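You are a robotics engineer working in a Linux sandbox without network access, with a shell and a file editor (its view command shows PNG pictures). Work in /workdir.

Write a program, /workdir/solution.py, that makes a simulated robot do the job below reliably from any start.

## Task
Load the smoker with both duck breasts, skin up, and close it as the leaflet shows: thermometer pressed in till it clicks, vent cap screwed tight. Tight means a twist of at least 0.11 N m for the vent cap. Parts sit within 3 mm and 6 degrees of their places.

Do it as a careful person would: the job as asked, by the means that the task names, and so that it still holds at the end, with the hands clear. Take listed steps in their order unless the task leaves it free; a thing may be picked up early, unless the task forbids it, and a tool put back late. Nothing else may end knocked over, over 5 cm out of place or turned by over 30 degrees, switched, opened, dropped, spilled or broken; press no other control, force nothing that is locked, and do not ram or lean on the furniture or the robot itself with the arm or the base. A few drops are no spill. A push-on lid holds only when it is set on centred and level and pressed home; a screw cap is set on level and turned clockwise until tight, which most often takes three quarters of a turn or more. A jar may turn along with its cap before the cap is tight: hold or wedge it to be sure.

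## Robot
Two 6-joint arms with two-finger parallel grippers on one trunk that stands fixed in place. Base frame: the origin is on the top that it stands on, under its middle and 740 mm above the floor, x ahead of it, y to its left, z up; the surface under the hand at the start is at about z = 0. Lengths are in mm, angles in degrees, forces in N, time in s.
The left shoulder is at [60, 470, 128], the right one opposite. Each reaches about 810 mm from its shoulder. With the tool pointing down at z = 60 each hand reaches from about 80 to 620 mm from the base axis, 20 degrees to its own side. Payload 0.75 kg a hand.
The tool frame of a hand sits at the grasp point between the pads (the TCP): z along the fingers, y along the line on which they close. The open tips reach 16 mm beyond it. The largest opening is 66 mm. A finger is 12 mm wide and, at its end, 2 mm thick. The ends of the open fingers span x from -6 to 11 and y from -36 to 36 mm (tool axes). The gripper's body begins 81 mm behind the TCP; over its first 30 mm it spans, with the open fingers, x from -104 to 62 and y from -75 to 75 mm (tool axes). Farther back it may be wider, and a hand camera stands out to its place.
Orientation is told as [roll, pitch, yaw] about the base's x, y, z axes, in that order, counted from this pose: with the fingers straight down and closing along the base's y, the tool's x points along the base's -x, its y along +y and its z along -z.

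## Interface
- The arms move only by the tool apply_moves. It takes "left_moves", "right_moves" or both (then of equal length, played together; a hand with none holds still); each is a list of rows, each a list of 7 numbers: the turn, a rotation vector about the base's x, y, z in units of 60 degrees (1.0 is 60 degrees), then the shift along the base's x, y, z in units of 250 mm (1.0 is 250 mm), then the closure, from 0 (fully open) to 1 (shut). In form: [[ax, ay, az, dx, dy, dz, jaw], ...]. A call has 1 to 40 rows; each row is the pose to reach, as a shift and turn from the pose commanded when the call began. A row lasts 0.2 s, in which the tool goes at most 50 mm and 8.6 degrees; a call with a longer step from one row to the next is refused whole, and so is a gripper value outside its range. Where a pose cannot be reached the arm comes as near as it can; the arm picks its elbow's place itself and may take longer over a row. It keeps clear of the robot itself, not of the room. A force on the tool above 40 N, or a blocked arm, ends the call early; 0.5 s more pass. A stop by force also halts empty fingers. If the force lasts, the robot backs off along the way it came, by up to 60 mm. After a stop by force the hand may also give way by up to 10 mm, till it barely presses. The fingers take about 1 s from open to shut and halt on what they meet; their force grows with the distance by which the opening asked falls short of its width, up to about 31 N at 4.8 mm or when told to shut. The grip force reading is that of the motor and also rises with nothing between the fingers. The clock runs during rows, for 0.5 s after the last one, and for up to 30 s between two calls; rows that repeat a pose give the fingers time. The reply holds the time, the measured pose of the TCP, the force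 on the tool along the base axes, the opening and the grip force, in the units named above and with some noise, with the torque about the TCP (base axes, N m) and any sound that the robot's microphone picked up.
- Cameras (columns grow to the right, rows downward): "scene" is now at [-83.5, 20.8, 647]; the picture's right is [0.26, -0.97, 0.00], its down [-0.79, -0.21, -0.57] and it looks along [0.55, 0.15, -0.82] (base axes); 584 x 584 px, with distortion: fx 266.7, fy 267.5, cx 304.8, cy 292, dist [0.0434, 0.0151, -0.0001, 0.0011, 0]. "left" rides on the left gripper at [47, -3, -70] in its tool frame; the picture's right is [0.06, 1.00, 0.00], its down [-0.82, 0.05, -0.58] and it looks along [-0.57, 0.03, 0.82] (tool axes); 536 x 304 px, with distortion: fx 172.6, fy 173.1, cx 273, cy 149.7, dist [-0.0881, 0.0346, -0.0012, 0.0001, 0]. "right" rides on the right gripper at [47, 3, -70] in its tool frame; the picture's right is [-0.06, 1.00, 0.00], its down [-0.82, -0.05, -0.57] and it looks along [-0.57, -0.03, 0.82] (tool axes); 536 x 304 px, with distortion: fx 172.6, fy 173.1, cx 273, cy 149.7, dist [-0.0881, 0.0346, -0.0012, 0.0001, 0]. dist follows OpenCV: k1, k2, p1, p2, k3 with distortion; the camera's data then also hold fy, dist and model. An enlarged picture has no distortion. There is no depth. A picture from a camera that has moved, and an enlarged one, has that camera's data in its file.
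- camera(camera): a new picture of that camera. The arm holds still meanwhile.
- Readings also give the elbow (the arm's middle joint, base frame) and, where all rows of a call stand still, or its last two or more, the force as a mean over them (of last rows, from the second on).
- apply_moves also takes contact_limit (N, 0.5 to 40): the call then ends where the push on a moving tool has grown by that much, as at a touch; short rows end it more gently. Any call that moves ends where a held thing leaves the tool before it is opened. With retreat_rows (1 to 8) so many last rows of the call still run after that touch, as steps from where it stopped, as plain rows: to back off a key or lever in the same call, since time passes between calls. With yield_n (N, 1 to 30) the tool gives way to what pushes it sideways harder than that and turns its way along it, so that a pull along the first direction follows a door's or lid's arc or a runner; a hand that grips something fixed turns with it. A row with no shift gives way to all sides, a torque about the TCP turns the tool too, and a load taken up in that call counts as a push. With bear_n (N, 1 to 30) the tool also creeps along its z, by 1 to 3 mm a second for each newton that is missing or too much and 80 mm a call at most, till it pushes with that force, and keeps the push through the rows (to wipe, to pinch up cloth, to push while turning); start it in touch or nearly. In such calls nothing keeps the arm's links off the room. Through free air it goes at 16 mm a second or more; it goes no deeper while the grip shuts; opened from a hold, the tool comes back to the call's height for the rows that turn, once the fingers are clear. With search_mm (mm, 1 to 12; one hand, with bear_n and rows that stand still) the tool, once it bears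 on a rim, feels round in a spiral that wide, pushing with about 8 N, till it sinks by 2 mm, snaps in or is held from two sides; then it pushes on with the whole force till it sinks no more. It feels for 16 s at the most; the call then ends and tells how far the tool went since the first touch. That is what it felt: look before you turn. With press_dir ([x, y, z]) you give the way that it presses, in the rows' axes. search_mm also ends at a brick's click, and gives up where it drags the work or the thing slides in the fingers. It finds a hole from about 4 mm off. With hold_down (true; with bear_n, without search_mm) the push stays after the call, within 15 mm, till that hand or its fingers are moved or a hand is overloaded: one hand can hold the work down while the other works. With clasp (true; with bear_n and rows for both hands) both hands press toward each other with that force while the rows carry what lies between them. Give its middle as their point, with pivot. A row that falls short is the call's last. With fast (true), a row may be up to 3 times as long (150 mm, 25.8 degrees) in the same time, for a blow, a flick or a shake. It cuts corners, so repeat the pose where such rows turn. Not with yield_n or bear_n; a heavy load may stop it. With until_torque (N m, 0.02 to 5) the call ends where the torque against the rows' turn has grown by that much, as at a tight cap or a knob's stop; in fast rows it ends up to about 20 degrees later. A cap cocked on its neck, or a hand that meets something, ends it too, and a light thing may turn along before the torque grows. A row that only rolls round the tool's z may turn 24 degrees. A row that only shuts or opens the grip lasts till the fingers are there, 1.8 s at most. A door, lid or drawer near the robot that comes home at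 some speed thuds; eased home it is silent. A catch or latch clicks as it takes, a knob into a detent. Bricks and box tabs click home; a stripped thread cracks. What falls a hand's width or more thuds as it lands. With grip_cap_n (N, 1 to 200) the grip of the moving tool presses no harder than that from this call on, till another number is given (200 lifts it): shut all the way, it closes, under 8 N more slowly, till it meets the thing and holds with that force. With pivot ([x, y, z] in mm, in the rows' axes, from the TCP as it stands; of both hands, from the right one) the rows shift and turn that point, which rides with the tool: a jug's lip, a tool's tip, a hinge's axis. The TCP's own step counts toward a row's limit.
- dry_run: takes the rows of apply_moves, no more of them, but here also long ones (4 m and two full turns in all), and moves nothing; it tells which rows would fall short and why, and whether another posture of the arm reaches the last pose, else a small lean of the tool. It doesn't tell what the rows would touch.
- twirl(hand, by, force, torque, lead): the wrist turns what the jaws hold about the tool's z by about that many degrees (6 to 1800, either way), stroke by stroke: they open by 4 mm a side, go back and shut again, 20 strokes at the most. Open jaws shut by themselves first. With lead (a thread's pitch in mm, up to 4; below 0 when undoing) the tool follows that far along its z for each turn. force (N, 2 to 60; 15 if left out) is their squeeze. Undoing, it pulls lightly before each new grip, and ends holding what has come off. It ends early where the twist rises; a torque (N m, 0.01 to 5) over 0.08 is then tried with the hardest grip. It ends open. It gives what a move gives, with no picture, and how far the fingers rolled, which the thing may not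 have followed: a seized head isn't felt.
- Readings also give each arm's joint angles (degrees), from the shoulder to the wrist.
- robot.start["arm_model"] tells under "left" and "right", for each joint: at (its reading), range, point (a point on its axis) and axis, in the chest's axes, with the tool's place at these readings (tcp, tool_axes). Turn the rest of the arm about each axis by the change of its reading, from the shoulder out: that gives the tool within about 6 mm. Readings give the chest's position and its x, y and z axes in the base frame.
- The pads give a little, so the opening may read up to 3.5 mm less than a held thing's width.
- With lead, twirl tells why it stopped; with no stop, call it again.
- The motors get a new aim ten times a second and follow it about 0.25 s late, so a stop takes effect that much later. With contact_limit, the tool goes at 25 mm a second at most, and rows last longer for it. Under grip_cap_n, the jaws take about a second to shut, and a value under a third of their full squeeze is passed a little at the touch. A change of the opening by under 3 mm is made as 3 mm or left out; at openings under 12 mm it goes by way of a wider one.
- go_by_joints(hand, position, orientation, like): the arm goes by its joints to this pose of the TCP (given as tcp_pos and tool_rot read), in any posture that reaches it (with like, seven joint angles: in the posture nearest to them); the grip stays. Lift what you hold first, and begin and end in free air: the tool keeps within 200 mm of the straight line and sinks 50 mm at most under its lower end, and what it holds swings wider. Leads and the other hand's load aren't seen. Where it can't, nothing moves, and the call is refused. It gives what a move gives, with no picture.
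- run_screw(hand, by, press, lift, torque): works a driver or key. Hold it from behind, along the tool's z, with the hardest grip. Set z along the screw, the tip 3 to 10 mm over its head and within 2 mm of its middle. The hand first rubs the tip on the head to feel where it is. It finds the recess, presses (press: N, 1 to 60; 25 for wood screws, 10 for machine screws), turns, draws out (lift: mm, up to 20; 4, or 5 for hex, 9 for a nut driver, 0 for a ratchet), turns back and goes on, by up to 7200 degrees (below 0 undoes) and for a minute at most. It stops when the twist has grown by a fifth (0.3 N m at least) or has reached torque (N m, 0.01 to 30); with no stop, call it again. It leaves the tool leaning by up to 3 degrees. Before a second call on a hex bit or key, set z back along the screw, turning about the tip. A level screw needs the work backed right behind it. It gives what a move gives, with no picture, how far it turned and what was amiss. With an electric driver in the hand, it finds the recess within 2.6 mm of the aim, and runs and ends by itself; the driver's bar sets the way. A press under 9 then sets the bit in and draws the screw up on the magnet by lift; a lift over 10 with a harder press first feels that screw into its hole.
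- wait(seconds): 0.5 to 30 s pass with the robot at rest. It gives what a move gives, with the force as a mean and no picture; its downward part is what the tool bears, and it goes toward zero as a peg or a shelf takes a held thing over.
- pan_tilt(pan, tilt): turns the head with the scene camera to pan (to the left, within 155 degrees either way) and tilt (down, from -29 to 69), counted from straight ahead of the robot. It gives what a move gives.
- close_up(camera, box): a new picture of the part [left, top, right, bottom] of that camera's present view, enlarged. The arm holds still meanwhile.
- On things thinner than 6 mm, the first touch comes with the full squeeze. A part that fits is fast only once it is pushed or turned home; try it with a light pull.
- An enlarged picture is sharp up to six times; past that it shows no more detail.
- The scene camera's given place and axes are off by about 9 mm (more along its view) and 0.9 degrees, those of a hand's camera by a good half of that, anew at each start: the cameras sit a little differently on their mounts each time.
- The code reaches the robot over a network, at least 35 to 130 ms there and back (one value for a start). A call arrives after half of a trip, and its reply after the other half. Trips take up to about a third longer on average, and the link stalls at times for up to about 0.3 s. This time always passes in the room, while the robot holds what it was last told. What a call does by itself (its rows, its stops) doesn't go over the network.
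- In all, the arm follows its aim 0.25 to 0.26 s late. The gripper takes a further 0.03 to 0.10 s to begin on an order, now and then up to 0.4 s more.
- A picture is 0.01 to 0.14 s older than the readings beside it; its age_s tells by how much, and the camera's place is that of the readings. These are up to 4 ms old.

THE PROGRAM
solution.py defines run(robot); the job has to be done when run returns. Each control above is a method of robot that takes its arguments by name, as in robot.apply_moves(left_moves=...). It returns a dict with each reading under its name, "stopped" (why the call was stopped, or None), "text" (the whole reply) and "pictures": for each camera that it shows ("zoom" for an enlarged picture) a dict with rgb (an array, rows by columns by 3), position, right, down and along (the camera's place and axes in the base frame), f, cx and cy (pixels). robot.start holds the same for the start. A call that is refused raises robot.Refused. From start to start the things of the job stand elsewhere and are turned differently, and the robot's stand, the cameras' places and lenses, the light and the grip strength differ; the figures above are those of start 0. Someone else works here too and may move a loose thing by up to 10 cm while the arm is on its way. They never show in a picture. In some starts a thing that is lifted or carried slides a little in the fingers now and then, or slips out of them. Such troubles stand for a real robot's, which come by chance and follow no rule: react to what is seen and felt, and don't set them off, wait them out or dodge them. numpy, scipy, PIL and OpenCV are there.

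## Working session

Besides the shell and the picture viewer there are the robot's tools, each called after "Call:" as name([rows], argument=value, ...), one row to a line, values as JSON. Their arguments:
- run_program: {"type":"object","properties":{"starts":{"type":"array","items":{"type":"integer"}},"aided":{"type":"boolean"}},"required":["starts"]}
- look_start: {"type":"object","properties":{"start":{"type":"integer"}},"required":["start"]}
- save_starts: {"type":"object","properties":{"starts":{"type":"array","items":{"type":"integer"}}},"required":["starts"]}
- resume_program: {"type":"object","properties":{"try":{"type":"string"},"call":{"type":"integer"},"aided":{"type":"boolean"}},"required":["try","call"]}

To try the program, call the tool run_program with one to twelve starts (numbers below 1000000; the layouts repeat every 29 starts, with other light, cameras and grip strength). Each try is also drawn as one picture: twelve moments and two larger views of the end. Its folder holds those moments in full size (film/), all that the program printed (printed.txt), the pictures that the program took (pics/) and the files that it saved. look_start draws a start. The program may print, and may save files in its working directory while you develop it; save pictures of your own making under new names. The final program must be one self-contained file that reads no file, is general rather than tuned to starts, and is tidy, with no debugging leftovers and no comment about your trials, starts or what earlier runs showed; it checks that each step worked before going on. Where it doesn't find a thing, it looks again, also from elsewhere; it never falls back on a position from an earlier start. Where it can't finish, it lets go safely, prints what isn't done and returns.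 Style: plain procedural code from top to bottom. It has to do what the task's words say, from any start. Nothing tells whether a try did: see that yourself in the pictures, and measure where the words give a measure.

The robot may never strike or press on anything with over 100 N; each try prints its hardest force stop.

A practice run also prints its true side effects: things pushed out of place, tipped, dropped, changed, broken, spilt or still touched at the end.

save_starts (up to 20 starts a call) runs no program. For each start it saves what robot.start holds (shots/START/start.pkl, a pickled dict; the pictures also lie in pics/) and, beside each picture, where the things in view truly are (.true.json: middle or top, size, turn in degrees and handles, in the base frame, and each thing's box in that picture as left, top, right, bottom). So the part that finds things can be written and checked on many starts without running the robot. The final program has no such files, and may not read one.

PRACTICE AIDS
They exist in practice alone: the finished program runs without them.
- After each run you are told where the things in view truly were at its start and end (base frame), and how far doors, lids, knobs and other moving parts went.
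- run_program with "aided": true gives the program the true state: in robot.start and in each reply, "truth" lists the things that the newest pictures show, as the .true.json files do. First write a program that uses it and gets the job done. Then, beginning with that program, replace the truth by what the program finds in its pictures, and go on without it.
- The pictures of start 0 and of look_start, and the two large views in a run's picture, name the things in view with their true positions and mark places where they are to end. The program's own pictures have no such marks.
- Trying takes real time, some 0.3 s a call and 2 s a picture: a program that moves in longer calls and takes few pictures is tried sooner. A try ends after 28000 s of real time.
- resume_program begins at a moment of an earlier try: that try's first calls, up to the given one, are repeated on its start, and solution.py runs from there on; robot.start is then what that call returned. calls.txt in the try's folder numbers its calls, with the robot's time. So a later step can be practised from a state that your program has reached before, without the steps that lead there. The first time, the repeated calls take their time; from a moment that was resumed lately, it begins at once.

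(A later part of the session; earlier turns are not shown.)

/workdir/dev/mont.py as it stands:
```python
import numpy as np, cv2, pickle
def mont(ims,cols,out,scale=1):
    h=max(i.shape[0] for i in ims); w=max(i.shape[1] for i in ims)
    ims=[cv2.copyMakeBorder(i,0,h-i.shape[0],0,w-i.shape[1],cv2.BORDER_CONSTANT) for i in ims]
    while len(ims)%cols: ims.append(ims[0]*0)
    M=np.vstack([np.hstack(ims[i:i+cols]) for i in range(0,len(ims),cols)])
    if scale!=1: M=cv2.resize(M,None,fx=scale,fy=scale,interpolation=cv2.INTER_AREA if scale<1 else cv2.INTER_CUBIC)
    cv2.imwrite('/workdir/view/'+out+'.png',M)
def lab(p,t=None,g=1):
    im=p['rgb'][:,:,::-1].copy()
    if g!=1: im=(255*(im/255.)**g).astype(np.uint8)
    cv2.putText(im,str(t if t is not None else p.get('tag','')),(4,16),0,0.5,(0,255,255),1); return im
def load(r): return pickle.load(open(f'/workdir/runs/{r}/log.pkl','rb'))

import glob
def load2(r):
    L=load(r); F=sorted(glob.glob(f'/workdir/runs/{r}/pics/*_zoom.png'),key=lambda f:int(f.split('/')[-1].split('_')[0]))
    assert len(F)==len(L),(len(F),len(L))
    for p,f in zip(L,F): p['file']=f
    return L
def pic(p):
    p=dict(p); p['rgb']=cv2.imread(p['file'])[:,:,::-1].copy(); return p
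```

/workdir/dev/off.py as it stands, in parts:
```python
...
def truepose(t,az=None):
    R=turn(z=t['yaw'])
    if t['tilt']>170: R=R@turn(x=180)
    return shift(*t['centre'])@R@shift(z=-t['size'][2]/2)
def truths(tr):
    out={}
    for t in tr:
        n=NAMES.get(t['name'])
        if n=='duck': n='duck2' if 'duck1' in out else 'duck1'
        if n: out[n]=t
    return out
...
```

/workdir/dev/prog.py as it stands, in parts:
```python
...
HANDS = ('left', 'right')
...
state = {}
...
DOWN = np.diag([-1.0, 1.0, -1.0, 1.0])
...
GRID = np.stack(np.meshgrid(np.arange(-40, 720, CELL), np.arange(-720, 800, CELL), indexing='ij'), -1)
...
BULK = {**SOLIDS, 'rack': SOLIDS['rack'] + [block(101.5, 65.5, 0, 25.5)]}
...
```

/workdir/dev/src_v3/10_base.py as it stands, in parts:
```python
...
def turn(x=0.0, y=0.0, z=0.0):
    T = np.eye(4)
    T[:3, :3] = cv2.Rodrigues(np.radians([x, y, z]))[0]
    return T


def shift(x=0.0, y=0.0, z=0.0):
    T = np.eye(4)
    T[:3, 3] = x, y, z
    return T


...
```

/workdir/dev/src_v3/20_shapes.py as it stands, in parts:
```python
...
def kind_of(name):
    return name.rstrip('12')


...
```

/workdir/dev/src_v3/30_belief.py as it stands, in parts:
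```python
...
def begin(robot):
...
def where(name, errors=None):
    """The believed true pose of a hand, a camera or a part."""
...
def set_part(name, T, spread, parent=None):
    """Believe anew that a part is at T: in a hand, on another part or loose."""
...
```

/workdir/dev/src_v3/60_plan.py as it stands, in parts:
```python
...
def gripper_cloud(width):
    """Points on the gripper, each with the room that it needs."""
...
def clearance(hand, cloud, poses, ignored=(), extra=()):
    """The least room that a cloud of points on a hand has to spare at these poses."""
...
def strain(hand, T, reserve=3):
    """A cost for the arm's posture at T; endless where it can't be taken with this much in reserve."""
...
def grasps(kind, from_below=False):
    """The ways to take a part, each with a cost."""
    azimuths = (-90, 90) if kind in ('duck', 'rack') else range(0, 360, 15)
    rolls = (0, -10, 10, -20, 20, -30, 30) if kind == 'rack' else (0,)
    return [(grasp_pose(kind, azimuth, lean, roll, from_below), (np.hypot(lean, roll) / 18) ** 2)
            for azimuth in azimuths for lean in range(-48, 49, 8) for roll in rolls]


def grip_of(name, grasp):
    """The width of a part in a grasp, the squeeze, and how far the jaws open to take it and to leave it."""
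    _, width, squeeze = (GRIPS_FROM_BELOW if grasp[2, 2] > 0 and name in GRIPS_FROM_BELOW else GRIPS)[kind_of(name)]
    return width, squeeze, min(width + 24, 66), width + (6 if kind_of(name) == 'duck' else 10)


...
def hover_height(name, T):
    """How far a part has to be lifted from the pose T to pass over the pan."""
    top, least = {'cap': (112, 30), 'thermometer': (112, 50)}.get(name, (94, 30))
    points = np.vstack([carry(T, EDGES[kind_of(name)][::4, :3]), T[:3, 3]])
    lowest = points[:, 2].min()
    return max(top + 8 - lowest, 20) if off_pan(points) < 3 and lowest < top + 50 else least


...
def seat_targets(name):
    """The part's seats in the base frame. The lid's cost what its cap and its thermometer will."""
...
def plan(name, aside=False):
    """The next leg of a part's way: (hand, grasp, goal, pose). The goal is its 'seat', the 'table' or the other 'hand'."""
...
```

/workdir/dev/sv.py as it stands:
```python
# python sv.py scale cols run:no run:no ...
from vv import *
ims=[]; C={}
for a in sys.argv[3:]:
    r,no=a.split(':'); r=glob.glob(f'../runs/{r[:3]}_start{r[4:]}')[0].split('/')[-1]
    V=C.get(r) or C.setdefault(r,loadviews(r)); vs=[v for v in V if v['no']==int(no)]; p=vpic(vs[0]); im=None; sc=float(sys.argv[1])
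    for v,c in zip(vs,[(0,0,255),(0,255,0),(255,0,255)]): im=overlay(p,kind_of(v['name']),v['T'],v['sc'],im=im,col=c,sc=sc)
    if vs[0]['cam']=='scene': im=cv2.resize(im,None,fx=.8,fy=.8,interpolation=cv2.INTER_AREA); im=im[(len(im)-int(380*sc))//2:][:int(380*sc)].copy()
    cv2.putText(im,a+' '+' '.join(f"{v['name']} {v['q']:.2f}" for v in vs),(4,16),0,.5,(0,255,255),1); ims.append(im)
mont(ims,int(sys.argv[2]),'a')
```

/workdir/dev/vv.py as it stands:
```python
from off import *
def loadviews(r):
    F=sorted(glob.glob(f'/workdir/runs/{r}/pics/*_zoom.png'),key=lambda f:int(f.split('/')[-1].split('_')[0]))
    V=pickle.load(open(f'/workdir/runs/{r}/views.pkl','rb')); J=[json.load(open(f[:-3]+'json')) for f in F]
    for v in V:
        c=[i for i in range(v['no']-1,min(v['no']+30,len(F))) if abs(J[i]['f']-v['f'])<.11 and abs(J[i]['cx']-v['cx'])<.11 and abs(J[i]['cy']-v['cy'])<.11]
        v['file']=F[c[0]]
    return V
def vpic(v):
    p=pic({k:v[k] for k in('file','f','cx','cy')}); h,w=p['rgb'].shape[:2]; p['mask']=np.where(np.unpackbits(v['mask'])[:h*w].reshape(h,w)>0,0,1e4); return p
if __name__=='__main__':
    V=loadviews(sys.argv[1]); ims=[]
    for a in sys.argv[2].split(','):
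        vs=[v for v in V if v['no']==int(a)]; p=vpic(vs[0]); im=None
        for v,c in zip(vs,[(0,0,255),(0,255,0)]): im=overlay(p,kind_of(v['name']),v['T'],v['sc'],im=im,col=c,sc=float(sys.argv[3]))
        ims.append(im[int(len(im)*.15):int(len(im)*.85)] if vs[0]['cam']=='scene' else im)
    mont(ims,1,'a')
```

```bash
cd /workdir/runs; awk -F'[][]' '$2>=280 && $2<=366' 025_start206/log.txt | cut -c1-130 | head -60; echo; awk -F'[][]' '$2>=315 && $2<=337' 025_start219/log.txt | cut -c1-130 | head -50
```

```text
[281]   see#188 l duck1 ok q0.64 n76 m1.1 d 1.3 1.6 0.8 0.0 0.0 0.2
[282]   see#189 l duck1 ok q0.64 n76 m0.6 d 0.5 0.6 0.2 0.1 -0.0 0.0
[284]   see#190 l duck1 ok q0.61 n60 m0.9 d 0.6 0.5 0.8 0.2 0.1 -0.0
[285] CLOSE_IN duck1 left True cpu 47
[287]   jaw l 0 -> 51.7 F5.9 moved 0.7 -1.6 0.4
[288]   see#191 l duck1 ok q0.55 n51 m1.2 d -0.8 0.6 -0.9 0.6 -0.1 -0.6
[288] TAKE duck1 left True cpu 47
[288] PLAN duck1 left seat lean 15 -50.0 0.0 62.0 180
[292]   see#192 l pan FAIL q0.08 n44 m0.4 d -0.4 -0.7 0.5 -0.1 -0.0 -0.0
[292]   see#192 l pan FAIL q0.12 n45 m0.4 d -1.3 -0.7 0.3 -0.0 -0.0 -0.9
[292]   see#192 l duck1 FAIL q0.08 n50 m0.5 d -0.2 -0.1 0.1 -0.0 0.1 -0.2
[292]   see#192 l duck1 FAIL q0.29 n56 m2.0 d -0.6 4.8 -5.5 10.3 0.4 -1.5
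[292]   see#193 s pan FAIL q0.05 n103 m0.3 d 0.7 1.5 0.0 -0.0 0.0 0.2
[292]   see#193 s pan FAIL q0.07 n104 m1.5 d 6.8 4.5 0.0 0.0 0.0 -4.3
[292]   see#193 s duck1 FAIL q0.26 n50 m0.9 d 0.4 3.2 -1.6 6.1 0.2 0.8
[292]   see#193 s duck1 FAIL q0.20 n48 m0.5 d 0.3 -0.8 -1.8 3.4 0.1 0.8
[292] PUT duck1 False cpu 48
[294]   STOP stopped in row 3 (left hand): the held thing left the tool; the commanded pose is now the measured one
[296]   see#206 s pan FAIL q0.17 n159 m1.6 d 6.7 9.0 -0.0 0.0 -0.0 -1.6
[296]   see#206 s pan FAIL q0.18 n158 m1.1 d 6.1 7.3 -0.0 -0.0 -0.0 -0.7
[296]   detect pan scene #194 0.39 381.1 -87.4 3.1 yaw 90 tilt 2
[296]   see#207 s pan FAIL q0.28 n177 m1.2 d -1.1 -10.7 -0.1 0.1 -0.1 -0.2
[296]   see#207 s pan FAIL q0.28 n177 m1.1 d -1.1 -10.8 -0.1 0.0 -0.1 -0.1
[296] FIND_PAN False cpu 51
[296] TAKE_STOCK duck1 False cpu 51
[296] RECOVER duck1 None cpu 51
[296] TRUE duck1 -161.1 -307.6 9.0 yaw 180 tilt 0 | believed 366.2 118.9 186.2 tilt 3
[296] TRUE duck2 -162.0 -95.8 0.0 yaw 7 tilt 0 | believed 366.2 118.9 186.2 tilt 3
[296] PLAN duck1 left table lean 15 140.0 30.0 0.0 150
[305] SET_DOWN duck1 False cpu 53
[307]   jaw l 61 -> 61.4 F0.0 moved -0.9 -0.7 -0.6
[315]   see#221 s pan FAIL q0.27 n178 m0.7 d -1.1 -6.9 -0.0 -0.0 -0.0 0.3
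[315]   see#221 s pan FAIL q0.29 n177 m1.0 d -1.1 -10.8 -0.1 0.0 -0.1 -0.1
[315]   detect pan scene #209 0.48 424.6 302.2 -1.9 yaw 9 tilt 1
[315]   see#222 s pan ok q0.74 n176 m0.5 d -2.6 -1.0 0.0 0.1 0.0 0.0
[315] FIND_PAN True cpu 56
[315]   see#223 s lid ok q0.75 n225 m1.3 d -0.5 0.1 0.1 -0.0 0.0 -0.1
[315]   see#224 s duck2 ok q0.65 n95 m0.8 d 0.1 0.3 0.2 -0.0 0.0 -0.0
[315]   see#225 s cap ok q0.84 n64 m0.5 d 0.6 -0.1 -1.6 0.0 0.1 0.0
[315]   see#226 s thermometer ok q0.54 n99 m1.6 d 0.2 0.3 -0.6 -0.2 0.2 -0.0
[315]   detect duck1 scene #209 0.71 275.1 180.4 2.8 yaw 15 tilt 3
[315]   see#227 s duck1 ok q0.70 n94 m0.7 d 0.9 -0.7 -1.7 -2.9 -1.0 -1.9
[315] TAKE_STOCK duck1 True cpu 57
[315] RECOVER duck1 None cpu 57
[315] TRUE duck1 -161.1 -307.6 9.0 yaw 180 tilt 0 | believed -163.4 -96.5 1.1 tilt 6
[315] TRUE duck2 -162.0 -95.8 0.0 yaw 7 tilt 0 | believed -163.4 -96.5 1.1 tilt 6
[325]   jaw l 66 -> 65.9 F0.0 moved 0.4 -1.6 0.1
[325]   see#229 l duck1 ok q0.57 n97 m2.2 d 1.2 -0.7 -3.5 3.2 -0.6 2.7
[325] INSPECT duck1 True cpu 57
[325] LOCATE duck1 True cpu 57
[325] PLAN duck1 none
[359]   see#242 s pan ok q0.74 n176 m0.3 d -0.0 0.0 -0.0 0.1 0.0 0.0
[359] FIND_PAN True cpu 88
[359]   see#243 s lid ok q0.75 n225 m0.7 d -0.2 0.0 0.0 -0.0 0.0 -0.0
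[359]   see#244 s duck2 ok q0.65 n95 m0.6 d 0.0 0.2 0.2 0.0 0.0 0.0
[359]   see#245 s cap ok q0.85 n64 m0.4 d 0.3 -0.1 -0.9 0.0 0.0 0.0
[359]   see#246 s thermometer ok q0.55 n99 m0.9 d 0.3 0.1 -0.4 -0.1 0.0 -0.0
[359]   detect duck1 scene #230 0.72 275.0 180.4 2.7 yaw 16 tilt 3
[359]   see#247 s duck1 ok q0.71 n94 m0.8 d -0.2 -1.1 0.1 -3.3 -0.7 -2.3
[359] TAKE_STOCK duck1 True cpu 89

[317]   see#196 r pan ok q0.86 n12 m2.6 d 1.9 -0.7 -4.6 -0.5 -0.2 0.0
[317]   see#196 r duck1 ok q0.58 n41 m0.4 d -0.1 -0.0 0.2 0.3 0.0 -0.0
[317]   see#197 s pan ok q0.64 n96 m0.1 d 0.0 0.0 -0.0 0.0 -0.0 0.0
[317]   see#197 s duck1 ok q0.67 n39 m1.2 d 0.1 1.1 -0.3 0.3 -0.1 -0.1
[317]   off duck1 2.0 5.7 1.2 xy -51.6 -1.2 F (-4.7, np.float64(0.06))
[319]   see#198 r pan ok q0.96 n10 m0.4 d -0.0 -0.3 -0.4 -0.1 -0.0 0.0
[319]   see#198 r duck1 ok q0.56 n40 m0.4 d -0.1 -0.1 0.2 0.1 0.0 0.0
[319]   see#199 s pan ok q0.65 n102 m0.2 d -0.0 -0.0 -0.0 0.0 0.0 -0.0
[319]   see#199 s duck1 ok q0.66 n40 m1.1 d 0.4 0.8 -0.4 0.3 -0.0 0.1
[319]   off duck1 0.3 2.2 0.1 xy -50.3 -0.1 F (-2.5, np.float64(0.06))
[319] PUT duck1 True cpu 53
[321]   jaw r 61 -> 60.9 F0.0 moved 0.1 -1.0 1.3
[324]   jaw r 66 -> 66.0 F0.1 moved -0.1 -0.1 3.2
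[324]   see#200 r pan ok q0.65 n52 m0.5 d -0.3 0.4 0.7 0.1 -0.1 0.0
[324]   see#200 r duck1 ok q0.60 n49 m1.5 d -3.2 -0.0 -0.6 0.1 0.2 -0.3
[330]   see#201 s pan ok q0.75 n176 m0.5 d -0.0 -0.1 0.0 0.0 -0.0 -0.1
[330]   see#201 s duck1 ok q0.67 n95 m1.0 d 0.4 -0.0 -0.3 0.2 1.1 0.1
[330]   off duck1 2.2 1.3 1.4 xy -47.8 0.0 F 
[330]   see#202 s pan ok q0.76 n176 m0.4 d 0.0 -0.1 0.0 0.0 -0.0 -0.0
[330]   see#202 s duck1 ok q0.62 n95 m0.5 d 0.0 -0.0 0.0 0.0 0.1 -0.0
[330]   off duck1 2.5 0.4 0.3 xy -47.6 0.4 F 
[330] IN_PLACE duck1 False cpu 53
[330]   off duck1 2.5 0.4 0.3 xy -47.6 0.4 F 
[330] SEATED duck1 right False cpu 53
[330] TRUE duck1 -47.8 0.7 62.0 yaw -1 tilt 0 | believed -47.6 0.4 62.4 tilt 0
[336]   jaw l 66 -> 66.0 F0.0 moved 0.3 -1.2 -0.2
[336]   see#204 l duck1 ok q0.60 n95 m0.9 d -0.2 1.9 0.5 0.1 0.1 0.0
[336] INSPECT duck1 True cpu 54
[336] LOCATE duck1 True cpu 54
[336] PLAN duck1 none
```

```bash
cd /workdir/dev; cat off.py; cat ed.py; awk -F'[][]' '$2>=385 && $2<=392' ../runs/025_start207/log.txt | grep -v see | cut -c1-130 | head; awk -F'[][]' '$2>=680' ../runs/025_start207/log.txt | grep -v ' off ' | cut -c1-130 | head -50 | tail -28
```

```text
# offline helpers
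import os; os.environ['OMP_NUM_THREADS']=os.environ['OPENBLAS_NUM_THREADS']='1'
import sys,pickle,time,types,glob,json
import numpy as np, cv2
import prog as P
from prog import *
from mont import mont,lab,load,load2,pic
np.set_printoptions(precision=1,suppress=True,linewidth=200)
NAMES={'smoker pan':'pan','steel cup':'cup','oak chip puck':'puck','drip tray':'tray','wire rack':'rack','duck breast':'duck','smoker lid':'lid','dial thermometer':'thermometer','vent cap':'cap'}
def truepose(t,az=None):
    R=turn(z=t['yaw'])
    if t['tilt']>170: R=R@turn(x=180)
    return shift(*t['centre'])@R@shift(z=-t['size'][2]/2)
def truths(tr):
    out={}
    for t in tr:
        n=NAMES.get(t['name'])
        if n=='duck': n='duck2' if 'duck1' in out else 'duck1'
        if n: out[n]=t
    return out
def overlay(p,kind,T,screens=(),im=None,col=(0,0,255),sc=1,g=.7,edges=None):
    if im is None: im=cv2.resize((255*(p['rgb'][:,:,::-1]/255.)**g).astype(np.uint8),None,fx=sc,fy=sc,interpolation=cv2.INTER_CUBIC)
    _,px,_=samples(p,P.EDGES[kind] if edges is None else edges,P.SOLIDS.get(kind,()),screens,T)
    for u in px: cv2.circle(im,tuple(np.round(((u+.5)*sc-.5)*8).astype(int)),8,col,-1,cv2.LINE_AA,3)
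    return im
def fake(run):
    s=int(run.split('start')[1]); 
    st=pickle.load(open(f'/workdir/shots/{s%29}/start.pkl','rb'))
    for c in('scene','left','right'):
        j=json.load(open(f'/workdir/runs/{run}/pics/000_{c}.json')); st['pictures'][c].update({k:j[k] for k in('f','cx','cy') if k in j})
    begin(types.SimpleNamespace(start=st)); return st
def enter(p):
    state['reply']=p['r']
    for h in HANDS: note_joints(h,joints(h,read_pose(p['r'],h)))
    if p['cam']=='scene': state['head']=camera_pose(p)
    else: note_joints(p['cam'],joints(p['cam'],camera_pose(p)@inv(state['mount'][p['cam']])))
def plot(panels,out='a',W=1200,H=170,grid=0.5):
    ims=[]
    for series in panels:
        im=np.full((H,W,3),255,np.uint8); al=np.concatenate([np.ravel(s) for s in series]); lo,hi=np.nanmin(al),np.nanmax(al); lo-=.05*(hi-lo)+1e-6; hi+=.05*(hi-lo)
        Y=lambda v:int(H-(v-lo)/(hi-lo)*H)
        for g in np.arange(np.ceil(lo/grid)*grid,hi,grid): cv2.line(im,(0,Y(g)),(W,Y(g)),(220,220,220)); cv2.putText(im,f'{g:.1f}',(0,Y(g)),0,.35,(0,0,0))
        for s,c in zip(series,[(0,0,0),(0,0,255),(255,0,0),(0,160,0),(200,0,200),(0,150,200)]):
            pts=np.array([(30+(W-40)*i//max(len(s)-1,1),Y(v)) for i,v in enumerate(s)]); cv2.polylines(im,[pts],False,c,1,cv2.LINE_AA)
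            for q in pts: cv2.circle(im,tuple(q),2,c,-1)
        im[-1]=0; ims.append(im)
    cv2.imwrite(f'/workdir/view/{out}.png',np.vstack(ims))
def sub(f,a,b,n=1):
    p='/workdir/dev/src/'+f; s=open(p).read()
    assert s.count(a)>=1 and (n==0 or s.count(a)==n),(f,a[:60],s.count(a)); open(p,'w').write(s.replace(a,b))
def func(f,name,new):
    import re
    p='/workdir/dev/src/'+f; s=open(p).read(); m=re.search(r'^def %s\(.*?(?=^\S|\Z)'%name,s,re.S|re.M); assert m,name
    open(p,'w').write(s[:m.start()]+(new.strip('\n')+'\n\n\n' if new else '')+s[m.end():])
[387]   jaw l 61 -> 60.5 F0.0 moved -0.4 -0.2 -0.7
[389] SET_DOWN duck2 True cpu 60
[389] LAY_ASIDE duck2 True cpu 60
[389] LOCATE duck1 True cpu 60
[389] PLAN duck1 none
[688] LOCATE duck2 True cpu 206
[688] PLAN duck2 none
[688]   see#389 s pan ok q0.69 n176 m0.4 d 0.0 -0.0 0.0 -0.0 0.0 0.0
[688] FIND_PAN True cpu 240
[688]   see#390 s lid ok q0.77 n224 m0.1 d -0.0 -0.0 0.0 -0.0 -0.0 -0.0
[688]   see#391 s duck1 ok q0.59 n94 m2.9 d -2.7 0.6 2.3 1.1 0.0 0.9
[688]   see#392 s cap ok q0.84 n64 m0.0 d 0.0 -0.0 -0.0 -0.0 0.0 0.0
[688]   see#393 s thermometer ok q0.78 n108 m0.4 d -0.1 0.3 0.2 0.0 0.0 0.1
[688]   detect duck2 scene #381 0.70 138.1 -1.0 4.1 yaw 61 tilt 5
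[688]   see#394 s duck2 ok q0.68 n98 m0.3 d 0.2 -0.3 -0.9 -0.3 -1.0 -0.0
[688] TAKE_STOCK duck2 True cpu 242
[688] RECOVER duck2 None cpu 242
[688] TRUE duck1 -199.2 20.1 0.0 yaw -146 tilt 0 | believed -201.8 21.1 2.5 tilt 4
[688] TRUE duck2 -50.6 0.4 62.0 yaw -2 tilt 0 | believed -201.8 21.1 2.5 tilt 4
[688]   see#396 s duck2 ok q0.69 n98 m0.2 d 0.2 -0.2 -0.6 -0.2 -0.2 -0.1
[688] LOCATE duck2 True cpu 242
[688] PLAN duck2 none
[688]   see#405 s pan ok q0.69 n176 m0.4 d 0.0 -0.0 0.0 -0.0 0.0 -0.0
[688] FIND_PAN True cpu 278
[688]   see#406 s lid ok q0.76 n224 m0.1 d -0.0 -0.0 0.0 -0.0 -0.0 0.0
[688]   see#407 s duck1 ok q0.62 n95 m1.8 d -0.8 0.1 0.2 0.2 -0.0 0.2
[688]   see#408 s cap ok q0.84 n64 m0.0 d 0.0 -0.0 -0.0 -0.0 0.0 -0.0
[688]   see#409 s thermometer ok q0.79 n108 m0.4 d -0.1 0.2 0.2 0.0 0.0 0.0
[688]   detect duck2 scene #397 0.71 138.1 -1.1 4.1 yaw 61 tilt 5
[688]   see#410 s duck2 ok q0.68 n98 m0.4 d 0.2 -0.4 -1.0 -0.3 -1.0 -0.0
[688] TAKE_STOCK duck2 True cpu 279
[688] RECOVER duck2 None cpu 279
[688] TRUE duck1 -199.2 20.1 0.0 yaw -146 tilt 0 | believed -201.7 21.1 2.4 tilt 4
```

```bash
cd /workdir/dev; cat > t_plan.py <<'E'
from off import *
def setup(L,parts,fitted):
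    st=pickle.load(open(f'/workdir/shots/{L}/start.pkl','rb')); begin(types.SimpleNamespace(start=st))
    tr=truths(json.load(open(f'/workdir/shots/{L}/pics/000_scene.true.json'))['things'])
    state['seen']=np.ones(GRID.shape[:2],bool); state['bare']=(GRID[...,0]<220)
    for n,t in tr.items():
        if n not in fitted: set_part(n,parts.get(n,truepose(t)),np.ones(6))
    for n,T in fitted.items(): set_part(n,where('pan')@T,np.ones(6),'pan'); state['fitted'].add(n)
def why(name):
    src=where(name); wide,narrow=(gripper_cloud(w) for w in grip_of(name,np.eye(4)@DOWN)[2:])
    for h in HANDS:
        for g,e in grasps(kind_of(name)):
            T=src@g; s=max(strain(h,p) for p in (T,shift(z=hover_height(name,src))@T,T@shift(z=-45)))
            if s==np.inf: continue
            c=clearance(h,wide,[T@shift(z=-z) for z in (0,20,45)]+[shift(z=30)@T],[name],[(BULK[kind_of(name)],src)])
            o=[]
            for t,_ in seat_targets(name):
                s2=max(strain(h,shift(z=z)@t@g) for z in (0,hover_height(name,t)))
                o.append('  -- ' if s2==np.inf else '%5.1f'%clearance(h,narrow,[shift(z=z)@t@g for z in (0,15,30,50)],[name]))
            print(h,'lean %3.0f'%np.degrees(np.arcsin(g[0,2])),'y%+.0f'%g[1,1],'strain %.1f clear %.1f'%(s,c),*o)
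if __name__=='__main__':
    F=dict(cup=shift(z=4),puck=shift(z=9),tray=shift(z=30.4),rack=shift(z=33.8))
    setup(3,dict(pan=shift(420,302)@turn(z=9),duck1=shift(275,182,1)@turn(z=16),duck2=shift(309,-28,9)@turn(z=9)),F); why('duck1'); print(plan('duck1'))
    setup(4,dict(pan=shift(333,65)@turn(z=25),duck2=shift(138,-1,2.5)@turn(z=61)@turn(x=4)),dict(F,duck1=shift(-50,0,62))); why('duck2'); print(plan('duck2'))
E
python t_plan.py
```

```text
left lean   0 y+0 strain 2.7 clear -10.4  -4.3  -4.3  -4.3  -4.3
left lean   0 y+0 strain 1.1 clear -7.6  -0.4  -0.4  -0.4  -0.4
left lean   0 y+0 strain 1.2 clear -8.9  -1.2  -1.2  -1.2  -1.2
left lean   0 y+0 strain 0.4 clear -5.1  -1.2  -1.2  -1.2  -1.2
left lean   0 y+0 strain 0.2 clear -3.8  -0.4  -0.4  -0.4  -0.4
left lean   0 y+0 strain 0.1 clear -2.5   0.1   0.1   0.1   0.1
left lean   0 y+0 strain 0.1 clear -2.0   0.6   0.6   0.6   0.6
left lean  -0 y+0 strain 0.1 clear -6.1  -0.4  -0.4  -0.4  -0.4
left lean  -0 y+0 strain 0.1 clear 1.5  -0.6  -0.6  -0.6  -0.6
left lean  -0 y+0 strain 0.1 clear 3.8  -1.2  -1.2  -1.2  -1.2
left lean  -0 y+0 strain 0.1 clear 0.8  -0.4  -0.4  -0.4  -0.4
left lean  -0 y+0 strain 0.1 clear -5.0  -0.0  -0.0  -0.0  -0.0
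left lean  -0 y+0 strain 0.9 clear -15.1   0.6   0.6   0.6   0.6
left lean   0 y+0 strain 3.0 clear 1.1  -1.2  -1.2  -1.2  -1.2
left lean   0 y+0 strain 2.6 clear -4.2  -0.4  -0.4  -0.4  -0.4
left lean   0 y+0 strain 2.1 clear -3.1   0.1   0.1   0.1   0.1
left lean   0 y+0 strain 1.5 clear -2.2   0.6   0.6   0.6   0.6
left lean  -0 y+0 strain 0.9 clear -2.9  -0.4  -0.4  -0.4  -0.4
left lean  -0 y+0 strain 0.7 clear -4.3  -0.6  -0.6  -0.6  -0.6
left lean  -0 y+0 strain 0.8 clear -5.7  -1.2  -1.2  -1.2  -1.2
left lean  -0 y+0 strain 1.3 clear -7.9  -0.4  -0.4  -0.4  -0.4
left lean  -0 y+0 strain 0.8 clear -9.9  -0.0  -0.0  -0.0  -0.0
right lean  -0 y+0 strain 2.5 clear -5.0   --    --    --    -- 
right lean  -0 y+0 strain 0.7 clear -15.1   --    --    --    -- 
right lean   0 y+0 strain 0.6 clear 4.0   --    --    --    -- 
right lean   0 y+0 strain 2.6 clear 4.0   --    --    --    -- 
('left', array([[-0. ,  1. , -0. ,  0. ],
       [ 0.8,  0. ,  0.5, -7. ],
       [ 0.5,  0. , -0.8, 17.8],
       [ 0. ,  0. ,  0. ,  1. ]]), 'seat', array([[  1.,   0.,   0., -50.],
       [  0.,   1.,   0.,   0.],
       [  0.,   0.,   1.,  62.],
       [  0.,   0.,   0.,   1.]]))
left lean   0 y+0 strain 0.6 clear -53.1  -4.3   -- 
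left lean   0 y+0 strain 0.5 clear -54.5  -0.4   -- 
left lean   0 y+0 strain 0.4 clear -38.0  -1.2   -- 
left lean   0 y+0 strain 0.4 clear -22.9  -1.2   -- 
left lean   0 y+0 strain 0.3 clear -7.7  -0.4   -- 
left lean   0 y+0 strain 0.3 clear -0.8   0.1   -- 
left lean   0 y+0 strain 0.2 clear -4.8   0.6   0.6
left lean  -0 y+0 strain 0.2 clear -6.7  -0.4  -0.4
left lean  -0 y+0 strain 0.2 clear -8.0  -0.6  -0.6
left lean  -0 y+0 strain 0.7 clear -8.2   --   -1.2
left lean  -0 y+0 strain 3.9 clear -10.3   --   -0.4
left lean   0 y+0 strain 3.8 clear -7.9   --   -1.2
left lean   0 y+0 strain 1.0 clear -7.5   --   -1.2
left lean   0 y+0 strain 0.7 clear -8.7   --   -0.4
left lean   0 y+0 strain 0.7 clear -6.7   --    0.1
left lean   0 y+0 strain 0.7 clear -9.4   0.6   0.6
left lean  -0 y+0 strain 0.6 clear -14.0  -0.4  -0.4
left lean  -0 y+0 strain 0.6 clear -14.0  -0.6  -0.6
left lean  -0 y+0 strain 0.5 clear -23.0  -1.2   -- 
left lean  -0 y+0 strain 0.5 clear -41.6  -0.4   -- 
left lean  -0 y+0 strain 0.4 clear -54.0  -0.0   -- 
left lean  -0 y+0 strain 0.4 clear -54.8   0.6   -- 
right lean   0 y+0 strain 0.7 clear -53.1   --   -4.3
right lean   0 y+0 strain 0.6 clear -54.5   --   -0.4
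right lean   0 y+0 strain 0.6 clear -38.0   --    -- 
right lean   0 y+0 strain 0.6 clear -22.9   --    -- 
right lean   0 y+0 strain 0.6 clear -7.7   --    -- 
right lean   0 y+0 strain 0.6 clear -0.8   --    -- 
right lean   0 y+0 strain 0.5 clear -4.8   --    -- 
right lean  -0 y+0 strain 0.5 clear -6.7   --    -- 
right lean  -0 y+0 strain 0.5 clear -8.0   --    -- 
right lean  -0 y+0 strain 0.4 clear -8.2   --    -- 
right lean  -0 y+0 strain 0.4 clear -10.3   --    -- 
right lean  -0 y+0 strain 0.3 clear -13.2  -0.0   -- 
right lean  -0 y+0 strain 0.3 clear -23.3   0.6   -- 
right lean   0 y+0 strain 0.6 clear -17.3  -4.3   -- 
right lean   0 y+0 strain 0.6 clear -8.1  -0.4   -- 
right lean   0 y+0 strain 0.5 clear -7.9   --    -- 
right lean   0 y+0 strain 0.5 clear -7.5   --    -- 
right lean   0 y+0 strain 0.5 clear -8.7   --    -- 
right lean   0 y+0 strain 0.4 clear -6.7   --    -- 
right lean   0 y+0 strain 0.4 clear -9.4   --    -- 
right lean  -0 y+0 strain 0.3 clear -14.0   --    -- 
right lean  -0 y+0 strain 0.3 clear -14.0   --    -- 
right lean  -0 y+0 strain 0.3 clear -23.0   --    -- 
right lean  -0 y+0 strain 0.3 clear -41.6   --    -- 
right lean  -0 y+0 strain 0.3 clear -54.0   --   -0.0
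right lean  -0 y+0 strain 0.3 clear -54.8   --    0.6
None
```

```bash
cd /workdir/runs; awk -F'[][]' '$2>=135 && $2<=275' 025_start217/log.txt | grep -v 'see.* pan ' | cut -c1-130 | head -90
```

```text
[136]   jaw l 0 -> 45.5 F19.0 moved 1.3 -2.0 -0.2
[137]   see#79 l puck ok q0.63 n51 m0.7 d 0.5 -1.0 -0.0 -1.0 -0.7 0.1
[137] TAKE puck left True cpu 31
[137] PLAN puck left seat lean 8 0.0 0.0 9.2 -60
[141]   see#80 l puck ok q0.71 n51 m0.4 d -0.1 0.1 -0.2 -0.0 -0.3 -0.0
[141]   see#81 s puck none q0.30 n19 m1.2 d 0.3 -0.8 -0.4 0.0 -0.3 -0.1
[145]   see#82 l puck ok q0.70 n50 m0.3 d 0.0 0.0 -0.1 -0.2 -0.4 -0.0
[145]   see#83 s puck none q0.11 n21 m0.3 d -0.1 -0.1 -0.2 -0.0 -0.1 -0.0
[145]   off puck 1.5 93.0 0.8 xy 0.3 1.5 F (-3.0, np.float64(0.01))
[150]   see#84 l puck ok q0.63 n51 m0.9 d 0.0 0.1 0.1 0.6 1.0 -0.0
[150]   see#85 s puck none q0.44 n18 m0.8 d -0.4 0.2 -0.1 0.2 0.2 0.0
[150]   off puck 1.7 13.2 1.0 xy -0.7 1.5 F (-2.6, np.float64(0.01))
[151]   see#86 l puck ok q0.69 n51 m0.4 d -0.0 0.1 0.0 0.1 0.4 -0.0
[151]   see#87 s puck none q0.17 n16 m0.1 d 0.0 -0.0 -0.0 -0.0 -0.0 -0.0
[151]   off puck 0.6 14.6 1.3 xy -0.1 0.6 F (-0.2, np.float64(0.01))
[153]   see#88 l puck FAIL q0.34 n40 m1.0 d -0.5 0.2 -0.2 -0.1 -0.3 0.0
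[153]   see#88 l puck ok q0.82 n36 m1.4 d 3.5 -1.9 0.6 -5.7 -10.5 0.0
[153]   see#89 s puck none q0.26 n9 m0.8 d -0.6 0.5 0.6 0.5 0.9 -0.0
[153]   off puck 3.4 0.8 11.4 xy -0.6 -3.4 F (14.0, np.float64(0.01))
[153] PUT puck True cpu 33
[155]   jaw l 57 -> 56.8 F0.1 moved 0.9 -1.2 -1.4
[159]   jaw l 66 -> 65.7 F0.1 moved 0.1 -0.0 1.3
[159]   see#90 l puck ok q0.74 n38 m1.8 d -2.9 2.1 0.2 -0.5 -0.7 0.0
[164]   see#91 s puck FAIL q0.48 n45 m0.4 d -0.2 -0.1 -0.2 -0.5 0.3 0.1
[164]   see#91 s puck ok q0.69 n42 m0.7 d 0.7 -2.9 -0.4 0.8 -0.6 0.1
[164]   off puck 3.2 0.4 12.5 xy -2.4 -2.1 F 
[164] IN_PLACE puck False cpu 34
[164]   off puck 3.2 0.4 12.5 xy -2.4 -2.1 F 
[164] SEATED puck left False cpu 34
[164] TRUE puck 0.0 0.0 9.5 yaw 177 tilt 0 | believed -2.4 -2.1 9.6 tilt 13
[170]   jaw r 66 -> 66.0 F0.0 moved -0.3 -0.2 -1.0
[170]   detect puck right #93 0.49 348.3 3.5 9.6 yaw -73 tilt 10
[170]   hunt puck right #93 0.52 347.6 -1.3 7.8 yaw -0 tilt 3
[170]   detect puck right #94 0.61 350.4 4.3 9.6 yaw -0 tilt 1
[170]   hunt puck right #94 0.57 348.6 2.4 13.3 yaw 0 tilt 9
[170]   see#95 r puck ok q0.71 n50 m1.3 d -2.1 -2.1 5.1 5.6 -6.4 0.1
[170] INSPECT puck True cpu 37
[170] LOCATE puck True cpu 37
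[170] PLAN puck right seat lean 8 0.0 0.0 9.2 -30
[176]   jaw r 66 -> 66.0 F0.0 moved 0.1 -0.1 0.1
[176]   see#96 r puck ok q0.65 n53 m1.0 d 2.0 -1.5 -0.3 0.6 0.1 -0.5
[178]   see#97 r puck ok q0.60 n53 m0.8 d 0.6 -1.2 -0.6 -0.5 0.1 0.0
[178]   see#98 r puck ok q0.61 n50 m0.5 d -0.2 -0.1 -0.2 -0.1 0.3 -0.0
[178]   see#99 r puck ok q0.61 n50 m0.4 d -0.1 0.1 -0.1 -0.0 0.3 -0.0
[180]   see#100 r puck ok q0.49 n56 m1.8 d -1.8 -1.9 -0.9 -0.5 0.2 0.1
[182] CLOSE_IN puck right True cpu 38
[184]   jaw r 0 -> 0.0 F0.8 moved -1.8 -0.2 3.9
[186]   jaw r 66 -> 66.0 F0.1 moved 1.0 -0.6 0.8
[188] TAKE puck right False cpu 38
[194] FIND_PAN True cpu 39
[194]   see#110 s lid ok q0.77 n225 m0.1 d -0.1 -0.1 0.1 -0.0 0.0 0.0
[194]   see#111 s tray ok q0.66 n232 m0.2 d -0.2 0.2 0.3 0.0 0.0 -0.0
[194]   see#112 s rack ok q0.56 n242 m0.2 d -0.3 0.3 0.3 0.0 0.0 -0.0
[194]   see#113 s duck1 ok q0.75 n96 m0.3 d 0.6 0.6 0.9 0.1 -0.2 -0.1
[194]   see#114 s duck2 ok q0.74 n95 m0.2 d 0.2 0.2 0.5 0.1 -0.1 -0.1
[194]   see#115 s cap ok q0.87 n63 m0.4 d 0.3 -0.5 -1.2 -0.0 0.0 0.0
[194]   see#116 s thermometer ok q0.61 n110 m0.3 d -0.7 0.7 0.8 0.1 0.1 0.0
[194]   detect puck scene #101 0.18 667.4 553.5 4.5 yaw -1 tilt 22
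[194]   hunt puck scene #101 0.64 351.3 7.9 4.8 yaw 0 tilt 3
[194]   detect puck scene #101 0.64 347.9 7.2 9.4 yaw -0 tilt 1
[194]   see#117 s puck ok q0.85 n47 m0.1 d 0.3 -0.4 -0.8 0.2 -0.3 -0.0
[194] TAKE_STOCK puck True cpu 45
[194] RECOVER puck None cpu 45
[194] TRUE puck -1.4 1.8 9.5 yaw 174 tilt 0 | believed -1.7 2.5 8.6 tilt 1
[206]   jaw r 66 -> 66.0 F0.0 moved -0.8 -0.3 -1.3
[206]   detect puck right #119 0.55 347.0 3.8 8.9 yaw 0 tilt 5
[206]   hunt puck right #119 0.53 347.0 1.3 6.0 yaw -0 tilt 2
[206]   detect puck right #120 0.57 345.3 2.4 14.6 yaw -0 tilt 6
[206]   hunt puck right #120 0.59 344.3 2.2 15.9 yaw 0 tilt 6
[206]   see#121 r puck ok q0.68 n59 m0.8 d -1.8 -1.0 4.2 -0.2 -4.4 0.3
[206] INSPECT puck True cpu 49
[206] LOCATE puck True cpu 49
[206] PLAN puck left seat lean 8 0.0 0.0 9.2 -15
[220]   jaw l 66 -> 65.7 F0.1 moved 0.4 -0.8 0.3
[220]   see#122 l puck ok q0.60 n59 m2.6 d 2.2 8.2 -0.6 0.1 -0.4 0.6
[223]   see#123 l puck ok q0.63 n58 m2.9 d 0.0 6.1 -3.2 0.4 0.4 0.3
[224]   see#124 l puck ok q0.61 n58 m1.1 d 0.6 1.3 -1.2 0.2 0.2 0.1
[226]   see#125 l puck FAIL q0.48 n58 m2.1 d -0.5 2.6 -2.1 0.2 0.2 0.0
[226]   see#125 l puck ok q0.55 n58 m1.2 d -0.5 2.0 -2.6 -2.4 -0.5 -0.2
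[232] CLOSE_IN puck left True cpu 50
[235]   jaw l 0 -> 0.0 F0.1 moved -0.5 0.7 1.3
[237]   jaw l 66 -> 66.0 F0.0 moved 0.5 0.3 0.3
[239] TAKE puck left False cpu 50
[244] FIND_PAN True cpu 50
[244]   see#135 s lid ok q0.77 n225 m0.1 d -0.0 -0.1 0.1 -0.0 0.0 0.0
[244]   see#136 s tray ok q0.66 n232 m0.1 d -0.1 0.1 0.1 0.0 0.0 -0.0
[244]   see#137 s rack ok q0.56 n242 m0.2 d -0.2 0.2 0.2 0.0 0.0 -0.0
[244]   see#138 s duck1 ok q0.75 n96 m0.3 d 0.4 0.5 0.8 0.1 -0.1 -0.1
[244]   see#139 s duck2 ok q0.74 n95 m0.2 d 0.2 0.1 0.4 0.1 -0.1 -0.1
[244]   see#140 s cap ok q0.88 n63 m0.3 d 0.2 -0.3 -0.7 -0.1 0.0 0.0
```

```bash
cd /workdir/dev; python sv.py 0.8 3 025_217:86 025_217:88 025_217:90 025_217:91 025_217:95 025_217:100 025_217:121 025_217:122 025_217:125
```

```text
(no output)
```

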